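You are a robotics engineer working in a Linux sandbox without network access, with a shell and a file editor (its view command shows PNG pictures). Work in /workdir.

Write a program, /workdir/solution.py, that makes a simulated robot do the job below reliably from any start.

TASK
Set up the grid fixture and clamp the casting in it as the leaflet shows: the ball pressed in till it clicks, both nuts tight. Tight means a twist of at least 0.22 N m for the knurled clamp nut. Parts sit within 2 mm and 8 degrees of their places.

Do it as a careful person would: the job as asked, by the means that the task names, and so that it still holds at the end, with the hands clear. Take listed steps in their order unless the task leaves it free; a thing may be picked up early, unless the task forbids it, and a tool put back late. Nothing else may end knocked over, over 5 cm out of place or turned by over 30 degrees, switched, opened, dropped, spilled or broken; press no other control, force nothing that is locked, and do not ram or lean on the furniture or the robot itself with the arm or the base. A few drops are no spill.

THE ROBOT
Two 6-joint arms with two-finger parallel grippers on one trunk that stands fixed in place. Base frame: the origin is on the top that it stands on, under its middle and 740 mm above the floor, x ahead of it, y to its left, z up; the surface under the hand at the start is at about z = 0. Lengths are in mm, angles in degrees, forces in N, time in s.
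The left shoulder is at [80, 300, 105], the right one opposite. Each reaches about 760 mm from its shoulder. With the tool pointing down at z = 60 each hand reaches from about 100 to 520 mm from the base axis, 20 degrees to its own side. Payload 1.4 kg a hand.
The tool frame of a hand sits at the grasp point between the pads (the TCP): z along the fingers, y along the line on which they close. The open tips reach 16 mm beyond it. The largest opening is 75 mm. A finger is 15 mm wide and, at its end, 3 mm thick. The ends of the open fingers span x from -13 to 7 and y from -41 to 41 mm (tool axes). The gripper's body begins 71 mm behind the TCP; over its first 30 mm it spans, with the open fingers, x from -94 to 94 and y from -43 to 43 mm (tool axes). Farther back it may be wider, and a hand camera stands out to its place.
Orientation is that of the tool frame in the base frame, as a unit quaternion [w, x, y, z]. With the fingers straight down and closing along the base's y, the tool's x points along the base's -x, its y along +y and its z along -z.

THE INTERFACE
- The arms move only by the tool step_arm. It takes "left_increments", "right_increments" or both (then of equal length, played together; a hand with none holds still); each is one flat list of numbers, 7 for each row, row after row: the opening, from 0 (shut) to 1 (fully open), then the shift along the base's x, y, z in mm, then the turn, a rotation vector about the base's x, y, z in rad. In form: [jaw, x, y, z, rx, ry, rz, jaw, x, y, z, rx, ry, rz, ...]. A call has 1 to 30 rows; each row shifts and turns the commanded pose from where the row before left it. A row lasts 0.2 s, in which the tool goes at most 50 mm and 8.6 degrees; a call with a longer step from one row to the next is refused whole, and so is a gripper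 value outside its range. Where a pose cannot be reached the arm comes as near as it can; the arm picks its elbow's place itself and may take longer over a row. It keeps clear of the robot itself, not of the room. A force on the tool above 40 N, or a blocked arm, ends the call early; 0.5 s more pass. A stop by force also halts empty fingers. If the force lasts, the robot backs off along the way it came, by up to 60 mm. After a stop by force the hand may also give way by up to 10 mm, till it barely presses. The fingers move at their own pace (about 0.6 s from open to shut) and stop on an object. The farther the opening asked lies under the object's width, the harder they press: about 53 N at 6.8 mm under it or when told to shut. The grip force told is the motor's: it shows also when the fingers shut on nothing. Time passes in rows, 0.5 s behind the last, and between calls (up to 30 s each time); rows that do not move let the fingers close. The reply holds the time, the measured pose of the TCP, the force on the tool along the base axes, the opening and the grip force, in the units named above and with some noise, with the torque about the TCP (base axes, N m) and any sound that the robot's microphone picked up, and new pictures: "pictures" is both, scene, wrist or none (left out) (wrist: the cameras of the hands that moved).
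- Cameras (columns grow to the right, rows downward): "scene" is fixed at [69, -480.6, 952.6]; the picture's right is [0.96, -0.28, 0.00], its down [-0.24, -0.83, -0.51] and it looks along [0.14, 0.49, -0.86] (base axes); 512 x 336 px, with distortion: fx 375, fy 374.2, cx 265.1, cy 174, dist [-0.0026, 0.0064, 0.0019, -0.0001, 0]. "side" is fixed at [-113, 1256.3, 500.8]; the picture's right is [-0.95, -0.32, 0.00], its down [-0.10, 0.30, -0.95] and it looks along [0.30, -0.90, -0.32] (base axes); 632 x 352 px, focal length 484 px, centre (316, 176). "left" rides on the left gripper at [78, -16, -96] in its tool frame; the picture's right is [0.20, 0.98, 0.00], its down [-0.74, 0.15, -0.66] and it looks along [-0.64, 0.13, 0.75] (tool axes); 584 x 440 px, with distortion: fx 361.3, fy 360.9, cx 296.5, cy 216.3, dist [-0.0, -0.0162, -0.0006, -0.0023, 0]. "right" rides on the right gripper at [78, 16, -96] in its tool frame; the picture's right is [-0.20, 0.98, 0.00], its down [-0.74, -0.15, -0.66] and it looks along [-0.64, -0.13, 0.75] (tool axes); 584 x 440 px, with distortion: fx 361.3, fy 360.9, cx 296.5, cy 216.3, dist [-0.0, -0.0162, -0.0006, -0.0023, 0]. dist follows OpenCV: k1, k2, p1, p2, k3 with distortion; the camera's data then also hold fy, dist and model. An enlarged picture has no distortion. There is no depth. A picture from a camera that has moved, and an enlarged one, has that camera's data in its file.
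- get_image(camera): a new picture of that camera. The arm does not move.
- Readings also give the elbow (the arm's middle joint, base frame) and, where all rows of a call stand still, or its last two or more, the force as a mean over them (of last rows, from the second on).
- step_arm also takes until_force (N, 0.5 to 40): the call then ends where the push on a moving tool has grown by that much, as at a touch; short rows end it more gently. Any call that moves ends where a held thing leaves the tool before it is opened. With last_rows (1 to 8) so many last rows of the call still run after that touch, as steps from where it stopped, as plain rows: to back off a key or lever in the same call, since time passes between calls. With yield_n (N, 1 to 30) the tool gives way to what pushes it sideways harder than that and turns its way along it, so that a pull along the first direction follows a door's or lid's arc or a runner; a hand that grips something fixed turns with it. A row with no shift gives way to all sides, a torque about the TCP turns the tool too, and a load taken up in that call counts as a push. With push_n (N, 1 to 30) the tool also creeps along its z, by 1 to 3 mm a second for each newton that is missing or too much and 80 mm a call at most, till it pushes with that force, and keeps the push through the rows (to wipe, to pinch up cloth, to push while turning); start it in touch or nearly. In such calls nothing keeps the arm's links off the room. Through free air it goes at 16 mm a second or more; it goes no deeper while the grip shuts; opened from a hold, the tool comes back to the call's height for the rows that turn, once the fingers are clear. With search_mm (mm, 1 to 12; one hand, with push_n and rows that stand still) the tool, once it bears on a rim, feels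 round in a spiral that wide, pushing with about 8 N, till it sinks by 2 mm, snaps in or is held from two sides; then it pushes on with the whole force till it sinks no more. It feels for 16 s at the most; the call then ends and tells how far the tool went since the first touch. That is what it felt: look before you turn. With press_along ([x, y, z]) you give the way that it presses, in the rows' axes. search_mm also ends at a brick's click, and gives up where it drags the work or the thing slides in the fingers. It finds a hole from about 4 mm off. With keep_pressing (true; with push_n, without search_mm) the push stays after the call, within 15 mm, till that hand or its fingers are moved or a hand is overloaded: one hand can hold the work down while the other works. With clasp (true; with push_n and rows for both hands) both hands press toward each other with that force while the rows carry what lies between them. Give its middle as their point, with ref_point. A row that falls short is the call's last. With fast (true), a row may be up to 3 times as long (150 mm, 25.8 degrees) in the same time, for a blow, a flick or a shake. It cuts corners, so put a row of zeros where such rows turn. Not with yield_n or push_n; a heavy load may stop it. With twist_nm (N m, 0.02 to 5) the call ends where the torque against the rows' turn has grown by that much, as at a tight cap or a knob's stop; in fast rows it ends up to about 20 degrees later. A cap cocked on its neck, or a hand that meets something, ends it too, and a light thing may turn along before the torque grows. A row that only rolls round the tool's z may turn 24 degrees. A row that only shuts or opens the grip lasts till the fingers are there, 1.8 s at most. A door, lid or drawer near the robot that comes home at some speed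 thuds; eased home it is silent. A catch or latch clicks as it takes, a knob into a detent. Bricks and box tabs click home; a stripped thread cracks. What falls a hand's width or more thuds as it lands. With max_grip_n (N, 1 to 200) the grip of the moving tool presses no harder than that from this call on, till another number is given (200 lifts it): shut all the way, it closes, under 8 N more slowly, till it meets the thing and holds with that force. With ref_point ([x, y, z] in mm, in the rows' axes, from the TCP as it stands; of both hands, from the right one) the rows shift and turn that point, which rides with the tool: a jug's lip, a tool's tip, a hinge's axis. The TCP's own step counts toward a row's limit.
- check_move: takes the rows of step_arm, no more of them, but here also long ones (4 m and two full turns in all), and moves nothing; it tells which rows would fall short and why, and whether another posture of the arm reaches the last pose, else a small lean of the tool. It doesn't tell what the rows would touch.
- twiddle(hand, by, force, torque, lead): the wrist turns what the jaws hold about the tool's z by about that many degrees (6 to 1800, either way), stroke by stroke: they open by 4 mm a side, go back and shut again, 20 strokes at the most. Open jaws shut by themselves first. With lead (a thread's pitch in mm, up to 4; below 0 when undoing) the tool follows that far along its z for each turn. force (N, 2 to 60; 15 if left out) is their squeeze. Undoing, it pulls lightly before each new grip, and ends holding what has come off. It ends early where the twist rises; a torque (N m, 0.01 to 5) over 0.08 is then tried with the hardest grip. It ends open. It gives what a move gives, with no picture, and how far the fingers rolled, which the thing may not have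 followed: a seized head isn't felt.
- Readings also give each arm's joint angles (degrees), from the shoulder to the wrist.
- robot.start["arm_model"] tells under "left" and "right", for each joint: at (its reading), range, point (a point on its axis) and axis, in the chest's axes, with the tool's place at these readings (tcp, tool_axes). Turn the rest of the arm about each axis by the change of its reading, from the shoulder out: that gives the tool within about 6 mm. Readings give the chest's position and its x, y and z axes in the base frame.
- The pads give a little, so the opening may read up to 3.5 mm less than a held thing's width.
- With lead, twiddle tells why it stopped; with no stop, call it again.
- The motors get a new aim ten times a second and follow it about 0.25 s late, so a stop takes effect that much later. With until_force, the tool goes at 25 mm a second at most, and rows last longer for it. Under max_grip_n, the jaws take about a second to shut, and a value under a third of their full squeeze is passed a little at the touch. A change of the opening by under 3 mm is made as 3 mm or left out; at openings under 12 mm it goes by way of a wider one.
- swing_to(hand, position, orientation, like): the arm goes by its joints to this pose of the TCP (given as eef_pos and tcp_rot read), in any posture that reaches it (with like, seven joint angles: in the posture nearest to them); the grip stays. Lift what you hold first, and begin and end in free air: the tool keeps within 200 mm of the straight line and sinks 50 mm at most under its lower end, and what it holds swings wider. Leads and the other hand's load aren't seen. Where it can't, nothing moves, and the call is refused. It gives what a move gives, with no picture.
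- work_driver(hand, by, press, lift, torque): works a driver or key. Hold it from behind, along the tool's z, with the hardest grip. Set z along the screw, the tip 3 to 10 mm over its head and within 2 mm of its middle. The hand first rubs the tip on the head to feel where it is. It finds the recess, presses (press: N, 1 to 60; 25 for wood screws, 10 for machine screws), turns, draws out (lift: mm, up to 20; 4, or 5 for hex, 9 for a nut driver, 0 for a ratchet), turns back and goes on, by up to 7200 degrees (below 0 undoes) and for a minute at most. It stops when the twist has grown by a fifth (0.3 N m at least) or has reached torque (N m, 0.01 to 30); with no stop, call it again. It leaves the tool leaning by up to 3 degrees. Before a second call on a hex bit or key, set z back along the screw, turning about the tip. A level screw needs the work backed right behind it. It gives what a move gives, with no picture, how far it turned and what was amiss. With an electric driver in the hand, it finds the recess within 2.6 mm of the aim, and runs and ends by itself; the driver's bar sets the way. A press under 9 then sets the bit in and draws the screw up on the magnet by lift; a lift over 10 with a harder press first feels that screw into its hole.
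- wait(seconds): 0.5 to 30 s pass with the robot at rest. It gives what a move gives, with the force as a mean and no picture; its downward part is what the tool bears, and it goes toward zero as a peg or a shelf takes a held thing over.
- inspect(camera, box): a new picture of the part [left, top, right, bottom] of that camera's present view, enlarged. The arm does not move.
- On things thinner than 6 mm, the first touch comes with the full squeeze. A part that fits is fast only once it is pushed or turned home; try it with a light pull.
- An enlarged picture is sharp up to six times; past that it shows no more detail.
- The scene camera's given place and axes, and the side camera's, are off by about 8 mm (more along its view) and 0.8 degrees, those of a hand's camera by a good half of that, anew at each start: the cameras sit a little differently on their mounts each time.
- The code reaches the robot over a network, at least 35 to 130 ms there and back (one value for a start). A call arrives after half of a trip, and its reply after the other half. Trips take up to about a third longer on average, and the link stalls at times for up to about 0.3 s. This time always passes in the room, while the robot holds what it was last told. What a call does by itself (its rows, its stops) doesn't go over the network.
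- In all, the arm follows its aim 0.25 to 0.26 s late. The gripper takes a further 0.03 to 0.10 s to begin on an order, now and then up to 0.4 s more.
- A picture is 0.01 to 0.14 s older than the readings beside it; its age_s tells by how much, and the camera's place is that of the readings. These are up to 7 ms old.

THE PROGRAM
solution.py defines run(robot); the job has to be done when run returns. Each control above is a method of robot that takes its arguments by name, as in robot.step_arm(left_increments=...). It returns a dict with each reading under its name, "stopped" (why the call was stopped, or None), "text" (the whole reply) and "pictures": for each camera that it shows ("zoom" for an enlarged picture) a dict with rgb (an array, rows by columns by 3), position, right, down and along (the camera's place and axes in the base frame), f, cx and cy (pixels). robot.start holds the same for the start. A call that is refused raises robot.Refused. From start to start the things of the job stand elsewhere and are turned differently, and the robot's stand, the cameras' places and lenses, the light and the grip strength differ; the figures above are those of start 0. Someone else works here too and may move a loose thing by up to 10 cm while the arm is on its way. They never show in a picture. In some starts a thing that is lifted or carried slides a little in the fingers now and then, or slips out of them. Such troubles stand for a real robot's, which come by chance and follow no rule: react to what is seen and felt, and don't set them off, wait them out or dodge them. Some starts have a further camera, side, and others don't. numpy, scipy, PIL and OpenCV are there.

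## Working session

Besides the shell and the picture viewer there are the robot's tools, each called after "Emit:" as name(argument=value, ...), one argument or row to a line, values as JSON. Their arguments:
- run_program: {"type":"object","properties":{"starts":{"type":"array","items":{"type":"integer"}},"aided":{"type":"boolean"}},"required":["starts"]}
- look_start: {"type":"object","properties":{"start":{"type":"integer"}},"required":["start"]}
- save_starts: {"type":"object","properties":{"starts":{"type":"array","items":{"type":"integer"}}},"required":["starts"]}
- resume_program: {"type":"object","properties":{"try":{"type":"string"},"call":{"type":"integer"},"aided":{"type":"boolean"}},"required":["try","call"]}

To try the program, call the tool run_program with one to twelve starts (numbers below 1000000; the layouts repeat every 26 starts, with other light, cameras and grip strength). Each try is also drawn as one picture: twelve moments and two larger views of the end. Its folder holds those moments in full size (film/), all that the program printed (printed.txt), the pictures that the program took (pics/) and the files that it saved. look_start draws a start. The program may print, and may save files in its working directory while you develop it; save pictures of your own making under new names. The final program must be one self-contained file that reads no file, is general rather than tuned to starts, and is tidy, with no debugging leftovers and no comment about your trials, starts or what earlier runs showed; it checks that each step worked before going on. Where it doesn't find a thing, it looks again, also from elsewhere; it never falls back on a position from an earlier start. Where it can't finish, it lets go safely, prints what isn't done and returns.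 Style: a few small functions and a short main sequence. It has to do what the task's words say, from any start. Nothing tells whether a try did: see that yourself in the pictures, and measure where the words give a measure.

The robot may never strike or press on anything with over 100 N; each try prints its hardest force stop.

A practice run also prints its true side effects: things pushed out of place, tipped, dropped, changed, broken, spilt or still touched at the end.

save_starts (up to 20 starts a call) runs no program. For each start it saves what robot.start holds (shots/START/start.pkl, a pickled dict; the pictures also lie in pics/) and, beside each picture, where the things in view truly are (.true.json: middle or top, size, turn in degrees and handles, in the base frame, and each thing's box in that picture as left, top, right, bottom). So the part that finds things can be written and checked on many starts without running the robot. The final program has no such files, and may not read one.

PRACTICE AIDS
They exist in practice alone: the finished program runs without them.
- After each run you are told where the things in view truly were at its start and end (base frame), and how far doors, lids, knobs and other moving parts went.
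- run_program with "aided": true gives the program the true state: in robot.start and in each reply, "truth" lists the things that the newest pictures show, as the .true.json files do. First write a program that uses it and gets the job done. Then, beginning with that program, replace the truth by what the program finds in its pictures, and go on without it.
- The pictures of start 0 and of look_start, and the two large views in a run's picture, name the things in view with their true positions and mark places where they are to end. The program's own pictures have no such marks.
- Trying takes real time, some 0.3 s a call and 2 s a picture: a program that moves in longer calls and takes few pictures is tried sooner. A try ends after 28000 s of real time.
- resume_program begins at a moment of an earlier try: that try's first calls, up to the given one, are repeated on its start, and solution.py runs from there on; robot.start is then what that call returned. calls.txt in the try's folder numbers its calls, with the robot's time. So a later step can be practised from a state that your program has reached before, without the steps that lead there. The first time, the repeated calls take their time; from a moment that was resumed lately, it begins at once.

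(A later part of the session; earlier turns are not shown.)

View /workdir/pics/m.png

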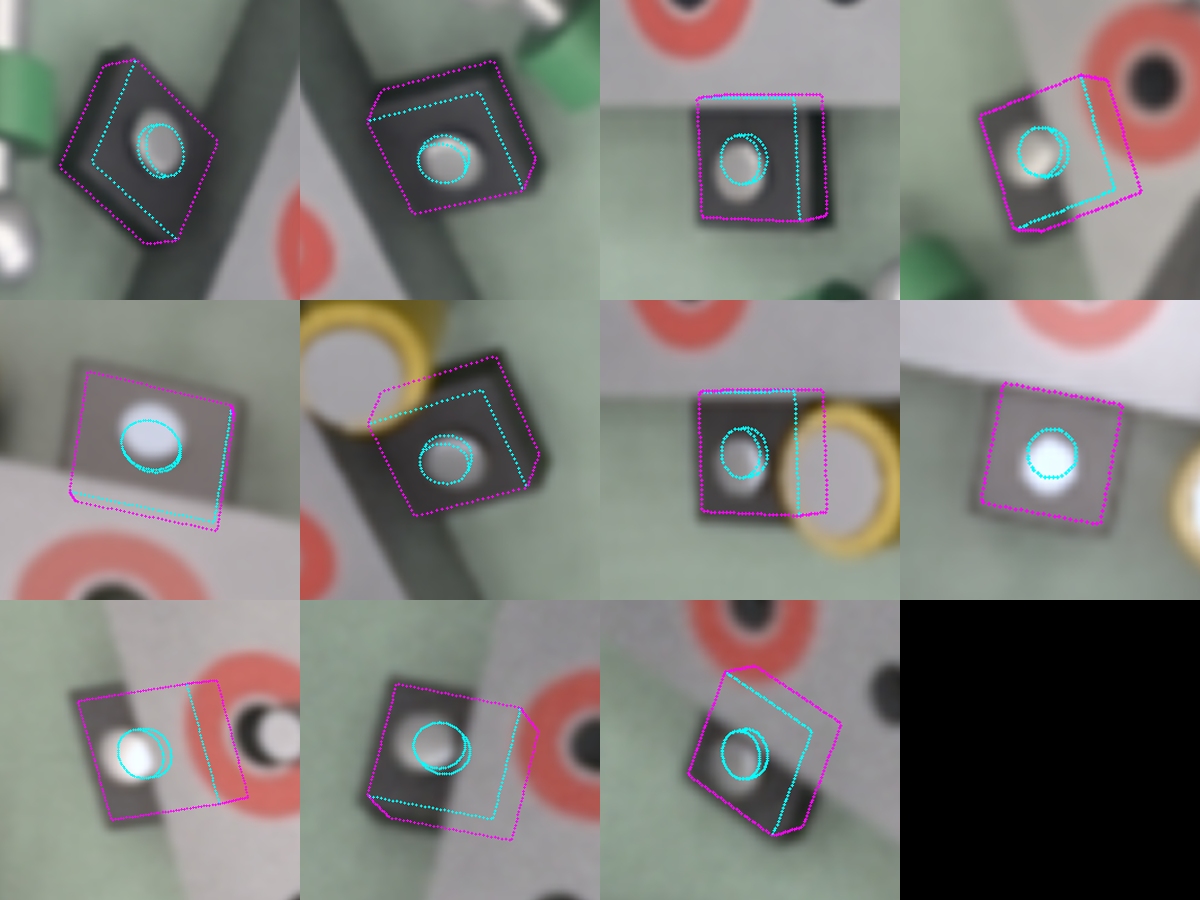

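```bash
cd /workdir/runs; ls; f=$(grep -l "BALL IN" */notes.txt | head -1); echo $f; grep -B14 -A14 "BALL IN" $f | cut -c1-220; f=$(grep -l "UNDO" */notes.txt | tail -1); echo $f; grep -B22 "UNDO" $f | cut -c1-200
```

```text
002_start0
003_start6
004_start0
005_start0
006_start0
007_start0
008_start0
009_start0
009_start1
009_start5
009_start8
010_start0
011_start0
012_start0
013_start0
014_start0
015_start0
016_start1
016_start11
016_start12
016_start13
016_start14
016_start16
016_start17
016_start19
016_start4
016_start5
016_start7
016_start8
017_start1
017_start11
017_start12
017_start13
017_start14
017_start16
017_start17
017_start5
017_start7
017_start8
018_start16
019_start17
020_start17
021_start17
022_start17
012_start0/notes.txt
[195 0] measure tooling ball 0.57 255 [ 0.27  4.96 -0.91 -0.   -0.   -0.25]
[195 0] leg tooling ball 28.7 left tilt 40 spins 180 300 to 0 [301.64 -20.71  22.  ] 1.0
[198 0] measure tooling ball 0.32 127 [-1.74 -1.73  2.22 -0.    0.   -0.07]
[199 496] at grip [-0.37 -0.79  0.9  -0.18  0.   -0.31] (array([ 1.6, -0.2,  0.1]), array(37.5), array(0.1))
[200 498] shut [-0.06  0.11  0.81 -0.13  0.   -0.1 ] (array([-0.4,  0.6,  0.2]), array(16.5), array(53.7))
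[201 499] lifted [-1.53  2.12 36.24  0.47  0.63 -0.04] (array([ 1.1, -0.3, -2.9]), array(16.5), array(53.3))
[204 0] in hand 0.31 81 [ 0.53  0.19  0.59 -0.24  1.48 -0.21] origin [-3.38  0.12 17.51]
[205 0] local plate 1.0 304 [-1.63  0.79  0.84  0.31  0.05 -0.09]
[206 514] hover [ 0.52 -0.21 15.57  0.23  0.08 -0.12] (array([ 0.4,  3.5, -0.1]), array(16.5), array(53.3))
[207 519]   down [ 1.35  0.44  2.49 -0.58 -0.26 -0.15] (array([ 0.4,  0. , -1.5]), array(16.5), array(52.5))
[208 522]   home [-0.16 -0.26  1.6  -0.47 -0.23 -0.17] (array([-1. ,  4.5,  0.1]), array(16.5), array(52.7))
[209 523] open (array([ 0. , -0.3, -0.2]), array(30.6), array(0.))
[211 0] local plate 1.0 406 [-1.19  1.31  0.9   0.29  0.04 -0.02]
[212 0] measure tooling ball 0.31 100 [ 0.01  0.06  1.23  0.03 -0.08  0.  ]
[212 0] BALL IN
015_start0/notes.txt
[384 0] stroke 10 of 195 height [-0.37 -0.06 -0.53]
[384 0] at grip [-1.24  0.23  1.18 -0.2   0.01  0.07] (array([-0.3, -0.6,  0.4]), array([ 0.01, -0.03, -0.02]), array(52.5), array([0., 0., 0., 0., 0., 0.]))
[386 1116]   turned False [ 0.14 -0.4   0.32 -0.81  0.2   1.29] (array([0. , 0.2, 0.3]), array([ 0.08, -0.06,  0.06]), array(30.9), array([-0.34,  0.13,  0.37, -0.34, -0.84,  0.81])) 
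[391 1153] 476 [-0.27 -0.52 -0.11 -0.18  0.01  1.88] (array([ 0.8, -1.3, -0.5]), array([0.2 , 0.16, 0.17]), array(30.9), array([-0.11,  0.27, -0.46,  0.19, -0.21,  1.72]))
[392 1155] 472 [-0.21 -0.59 -0.25 -0.4  -0.32  2.25] (array([-2., -1., -1.]), array([0.27, 0.12, 0.13]), array(30.9), array([-0.16,  0.64, -0.97,  0.72, -0.3 ,  2.03]))
[393 1156] 468 [-0.54 -0.62 -0.28 -0.39 -0.12  2.05] (array([-2.3,  0.1, -0.1]), array([0.17, 0.01, 0.2 ]), array(30.9), array([-0.15,  0.49, -0.8 ,  0.51, -0.36,  1.83]))
[394 1157] 464 [-0.47 -0.45 -0.29 -0.47  0.06  2.13] (array([-3.9, -0.1, -0.5]), array([ 0.2 , -0.04,  0.2 ]), array(30.9), array([-0.23,  0.35, -0.64,  0.36, -0.5 ,  1.79]))
[395 1158] 460 [-0.59 -0.59 -0.28 -0.41  0.04  2.54] (array([-3.2,  0.9,  0.3]), array([0.15, 0.05, 0.26]), array(30.9), array([-0.22,  0.38, -0.68,  0.36, -0.43,  2.22]))
[396 1159] 456 [-0.38 -0.76 -0.26 -0.46  0.    2.76] (array([-1.8, -0.9,  0.1]), array([ 0.08, -0.03,  0.24]), array(30.9), array([-0.25,  0.37, -0.65,  0.4 , -0.47,  2.4 ]))
[397 1161] 452 [-0.43 -0.56 -0.33 -0.51 -0.03  3.1 ] (array([-2.7,  0.2, -0.2]), array([0.17, 0.05, 0.34]), array(30.9), array([-0.31,  0.45, -0.77,  0.49, -0.5 ,  2.66]))
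[398 1162] 448 [-0.45 -0.48 -0.32 -0.45  0.06  3.55] (array([-5.7,  0. ,  0.3]), array([0.3 , 0.06, 0.39]), array(30.9), array([-0.37,  0.36, -0.66,  0.35, -0.49,  3.05]))
[399 1163] 444 [-0.56 -0.51 -0.27 -0.61  0.04  4.  ] (array([-3.2, -1.3,  0. ]), array([0.1 , 0.01, 0.39]), array(30.9), array([-0.48,  0.45, -0.78,  0.46, -0.63,  3.38]))
[400 1164] 440 [-0.58 -0.45 -0.24 -0.56 -0.09  3.98] (array([-1.5,  0.4, -0.3]), array([0.14, 0.03, 0.43]), array(30.9), array([-0.44,  0.52, -0.83,  0.56, -0.52,  3.41]))
[401 1165] 436 [-0.8  -0.38 -0.2  -0.6   0.01  4.66] (array([-4.1,  0.4, -0.6]), array([0.08, 0.04, 0.5 ]), array(30.9), array([-0.56,  0.49, -0.8 ,  0.48, -0.61,  3.96]))
[402 1167] 432 [-0.81 -0.32 -0.15 -0.78 -0.09  4.05] (array([-3.4,  0.5,  0.2]), array([ 0.19, -0.05,  0.43]), array(30.9), array([-0.55,  0.6 , -0.9 ,  0.65, -0.71,  3.36]))
[403 1168] 428 [-1.34 -0.39 -0.04 -0.69  0.01  3.19] (array([-4.4,  1.1, -0.7]), array([ 0.13, -0.04,  0.27]), array(30.9), array([-0.39,  0.53, -0.79,  0.49, -0.67,  2.66]))
[404 1169] 424 [-0.83 -0.77 -0.   -0.65 -0.12  2.26] (array([-2. ,  0.6,  0.2]), array([ 0.07, -0.07,  0.17]), array(30.6), array([-0.24,  0.44, -0.63,  0.51, -0.57,  1.91]))
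[405 1170] 420 [-0.07 -0.67 -0.01 -0.76 -0.33  2.64] (array([-3. ,  0.4,  0. ]), array([ 0.04, -0.09,  0.27]), array(30.3), array([-0.32,  0.51, -0.68,  0.74, -0.57,  2.19]))
[406 1171] 416 [ 0.33 -0.98 -0.06 -0.9  -0.17  3.81] (array([-2.5, -0.2, -0.4]), array([ 0.19, -0.1 ,  0.39]), array(30.3), array([-0.53,  0.28, -0.37,  0.59, -0.77,  3.14]))
[407 1173] 412 [ 0.61 -1.43  0.13 -0.81 -0.44  4.72] (array([-2.8, -0.6,  0.5]), array([ 0.1 , -0.13,  0.56]), array(30.3), array([-0.51,  0.31, -0.34,  0.72, -0.57,  4.09]))
[408 1174] 408 [ 0.44 -1.39 -0.11 -0.66 -0.19  5.35] (array([-0.6, -0.3,  0.3]), array([ 0.13, -0.24,  0.59]), array(30.3), array([-0.56,  0.02,  0.03,  0.41, -0.56,  4.66]))
[409 1175] 404 [ 0.47 -1.61 -0.21 -0.71 -0.15  5.59] (array([-2. , -0.7,  0. ]), array([ 0.18, -0.38,  0.63]), array(30.3), array([-0.58, -0.08,  0.18,  0.38, -0.62,  4.88]))
[411 1180] UNDO
```

```bash
cd /workdir/runs; grep -A16 "BALL IN" 013_start0/notes.txt | cut -c1-150 | grep -v -E "^(left|right|chest)"; grep -n -i -E "snap|click" 01[2-5]*/notes.txt | cut -c1-200; grep -E "stroke|turned" 014_start0/notes.txt | cut -c1-170 | head -48
```

```text
[212 0] BALL IN
[212 0] leg tooling ball 15.7 left tilt -5 spins 30 30 to 0 [301.64 -20.71  22.  ] 1.0
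[215 0] measure tooling ball 0.35 122 [-0.52 -1.9  -0.19  0.   -0.   -0.  ]
[216 559] at grip [ 2.6  -0.76  1.33 -0.54 -0.36  0.26] (array([ 0. , -0.9,  0.9]), array(40.5), array(0.))
[217 561] shut [ 2.4  -0.54  1.22 -0.38 -0.3   0.26] (array([ 0.7,  0.8, -0.1]), array(16.5), array(53.2))
[218 564] press 10 [ 2.34 -0.5   0.38 -1.01 -0.68  0.35] (array([ 2.4, -3.6, 10.1]), array(16.5), array(52.6)) time_s: 563.8
013_start0/notes.txt:174:[219 566]   > step_arm None ['heard: snap']
013_start0/notes.txt:197:heard: snap
014_start0/notes.txt:174:[219 566]   > step_arm None ['heard: snap']
014_start0/notes.txt:197:heard: snap
015_start0/notes.txt:174:[219 566]   > step_arm None ['heard: snap']
015_start0/notes.txt:197:heard: snap
[310 843]   turned False [-0.28 -0.51  0.76 -0.23  0.02  0.87] (array([ 1.3, -1.3,  1.1]), array([ 0.1 , -0.16,  0.07]), array(30.3), array([-0.08,  0.12,  0.48, -0.51, -
[311 848]   turned False [ 0.12 -0.4  -0.3  -0.07  0.35  1.12] (array([ 0.3, -0.9,  1.3]), array([-0.2 , -0.3 ,  0.03]), array(30.3), array([-0.06, -0.42,  0.99, -0.79, -
[315 0] stroke 0 of 195 height [-0.05 -0.25  6.16]
[317 868]   turned False [-0.84  0.72 -0.64 -0.55  0.54  1.18] (array([ 0.3, -0.9,  0.4]), array([ 0.19, -0.09,  0.06]), array(30.9), array([-0.37,  0.02,  0.23, -0.5 , -
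[318 875]   turned False [ 0.68  0.38 -1.44 -0.08  0.76  1.2 ] (array([ 2.8, -1.4,  1. ]), array([-0.35, -0.45, -0.02]), array(31.2), array([-0.25, -0.78,  1.22, -1.  , -
[322 0] stroke 1 of 195 height [-0.12 -0.19  5.23]
[324 894]   turned True [ 0.23 -0.27  0.09 -0.69 -0.12 15.76] (array([-3.7,  0.3,  1.1]), array([-0.06, -0.11, -0.08]), array(30.3), array([0., 0., 0., 0., 0., 0.]))  row
[328 0] stroke 2 of 80 height [-0.39  0.04  4.86]
[330 911]   turned False [-0.46  0.3  -1.42 -0.37  0.42  1.29] (array([ 1.1, -0.5, -0.1]), array([ 0.11, -0.12,  0.04]), array(30.9), array([-0.27, -0.08,  0.21, -0.35, -
[331 916]   turned False [ 0.09 -0.15 -1.92  0.09  0.68  1.12] (array([ 3.1, -1.4,  1.2]), array([-0.09, -0.05,  0.03]), array(30.9), array([-0.1 , -0.76,  1.05, -0.88, -
[335 0] stroke 3 of 195 height [-0.19  0.15  4.43]
[337 936]   turned False [ 0.24 -1.27 -0.85 -0.59 -0.08  0.97] (array([ 0.6, -0.3, -0.3]), array([ 0.01, -0.07,  0.03]), array(30.3), array([-0.12,  0.15,  0.09,  0.07, -
[338 944]   turned False [-1.02 -1.4  -1.39 -0.27  0.92  0.84] (array([-0.7,  0.3,  0.7]), array([-0.04, -0.07,  0.06]), array(30.3), array([-0.05, -0.64,  1.1 , -1.06, -
[342 0] stroke 4 of 195 height [-0.28  0.2   3.66]
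[344 962]   turned False [-1.07  0.32  0.47 -0.73  0.08  1.29] (array([ 0.1, -0.1,  0.9]), array([0.06, 0.1 , 0.09]), array(30.9), array([-0.31,  0.51, -0.18, -0.14, -0.7
[345 967]   turned False [-0.4  -0.59 -0.18 -0.08  0.4   0.93] (array([ 0.4, -0.6,  1. ]), array([-0.29, -0.39, -0.01]), array(30.9), array([-0.02, -0.34,  0.93, -0.85, -
[349 0] stroke 5 of 195 height [-0.16 -0.16  3.07]
[351 988]   turned False [ 0.57 -1.13 -0.55 -0.64 -0.08  0.64] (array([ 0.4,  0.9, -0.4]), array([ 0.01, -0.06,  0.06]), array(30.3), array([-0.14,  0.13,  0.21,  0.02, -
[352 994]   turned False [-0.9  -2.22 -0.73 -0.4   0.9   0.42] (array([ 1.2, -0.7, -0.1]), array([-0.13, -0.24,  0.  ]), array(30.3), array([-0.01, -0.58,  1.19, -1.11, -
[356 0] stroke 6 of 195 height [0.   0.01 2.3 ]
[358 1016]   turned False [-0.71 -0.24 -0.29 -0.63  0.52  1.18] (array([ 1.1, -0.6,  0.9]), array([-0.02,  0.02,  0.03]), array(30.9), array([-0.29, -0.05,  0.43, -0.58, 
[359 1024]   turned False [-0.71 -0.38 -0.86  0.06  0.73  0.58] (array([-0.5,  0.3,  0.3]), array([-0.09, -0.16, -0.01]), array(30.9), array([-0.04, -0.54,  1.03, -1.1 , 
[363 0] stroke 7 of 195 height [-0.48 -0.05  1.44]
[365 1043]   turned False [-0.17 -0.9   0.89 -0.55  0.19  0.88] (array([ 0.3, -0.8,  0.1]), array([ 0.17, -0.17,  0.02]), array(30.3), array([-0.16,  0.06,  0.59, -0.58, 
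[366 1048]   turned False [ 0.14 -0.87  0.43  0.12  1.1   1.23] (array([ 2.8, -1.3,  2.5]), array([-0.21, -0.15,  0.09]), array(30.6), array([-0.11, -1.13,  2.08, -1.91, 
[370 0] stroke 8 of 195 height [-0.19 -0.14  0.76]
[372 1067]   turned False [ 0.1  -0.4  -0.43 -0.75 -0.13  1.27] (array([ 0.1, -0.1,  0.3]), array([ 0.08, -0.05,  0.06]), array(30.9), array([-0.27,  0.38, -0.16,  0.18, 
[373 1072]   turned False [ 0.05 -0.62 -1.22 -0.15  0.65  1.23] (array([ 1.7, -1.8,  0.5]), array([-0.08, -0.12,  0.07]), array(30.9), array([-0.12, -0.66,  1.12, -0.9 , 
[377 0] stroke 9 of 195 height [-0.06 -0.24  0.14]
[379 1092]   turned False [ 0.34 -0.18  0.61 -0.66 -0.06  1.28] (array([ 0.5, -0.2,  0.3]), array([ 0.03, -0.07,  0.01]), array(30.6), array([-0.28,  0.28,  0.24, -0.19, 
[380 1097]   turned False [-0.62 -1.39 -0.03 -0.15  0.68  1.43] (array([ 0.5, -1.3,  0. ]), array([-0.36, -0.37,  0.07]), array(30.3), array([-0.  , -0.64,  1.37, -1.19, 
[384 0] stroke 10 of 195 height [-0.37 -0.06 -0.53]
[386 1116]   turned False [ 0.14 -0.4   0.32 -0.81  0.2   1.29] (array([0. , 0.2, 0.3]), array([ 0.08, -0.06,  0.06]), array(30.9), array([-0.34,  0.13,  0.37, -0.34, -0.
[387 1122]   turned True [-1.19 -2.43 -0.42 -0.89  0.47 12.01] (array([-1.6,  2.2, -0.3]), array([-0.04,  0.08, -0.01]), array(30.3), array([0., 0., 0., 0., 0., 0.]))  ro
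[392 0] stroke 11 of 185 height [-0.15 -0.29 -1.01]
[394 1142]   turned True [24.5  -7.8  -2.1  -2.77 -5.6   5.  ] (array([ 0.5, -0.2,  0.2]), array([-0.07, -0.08, -0.02]), array(0.), array([0., 0., 0., 0., 0., 0.])) pped 
[398 0] stroke 12 of 90 height [-0.21 -0.07 -0.7 ]
```

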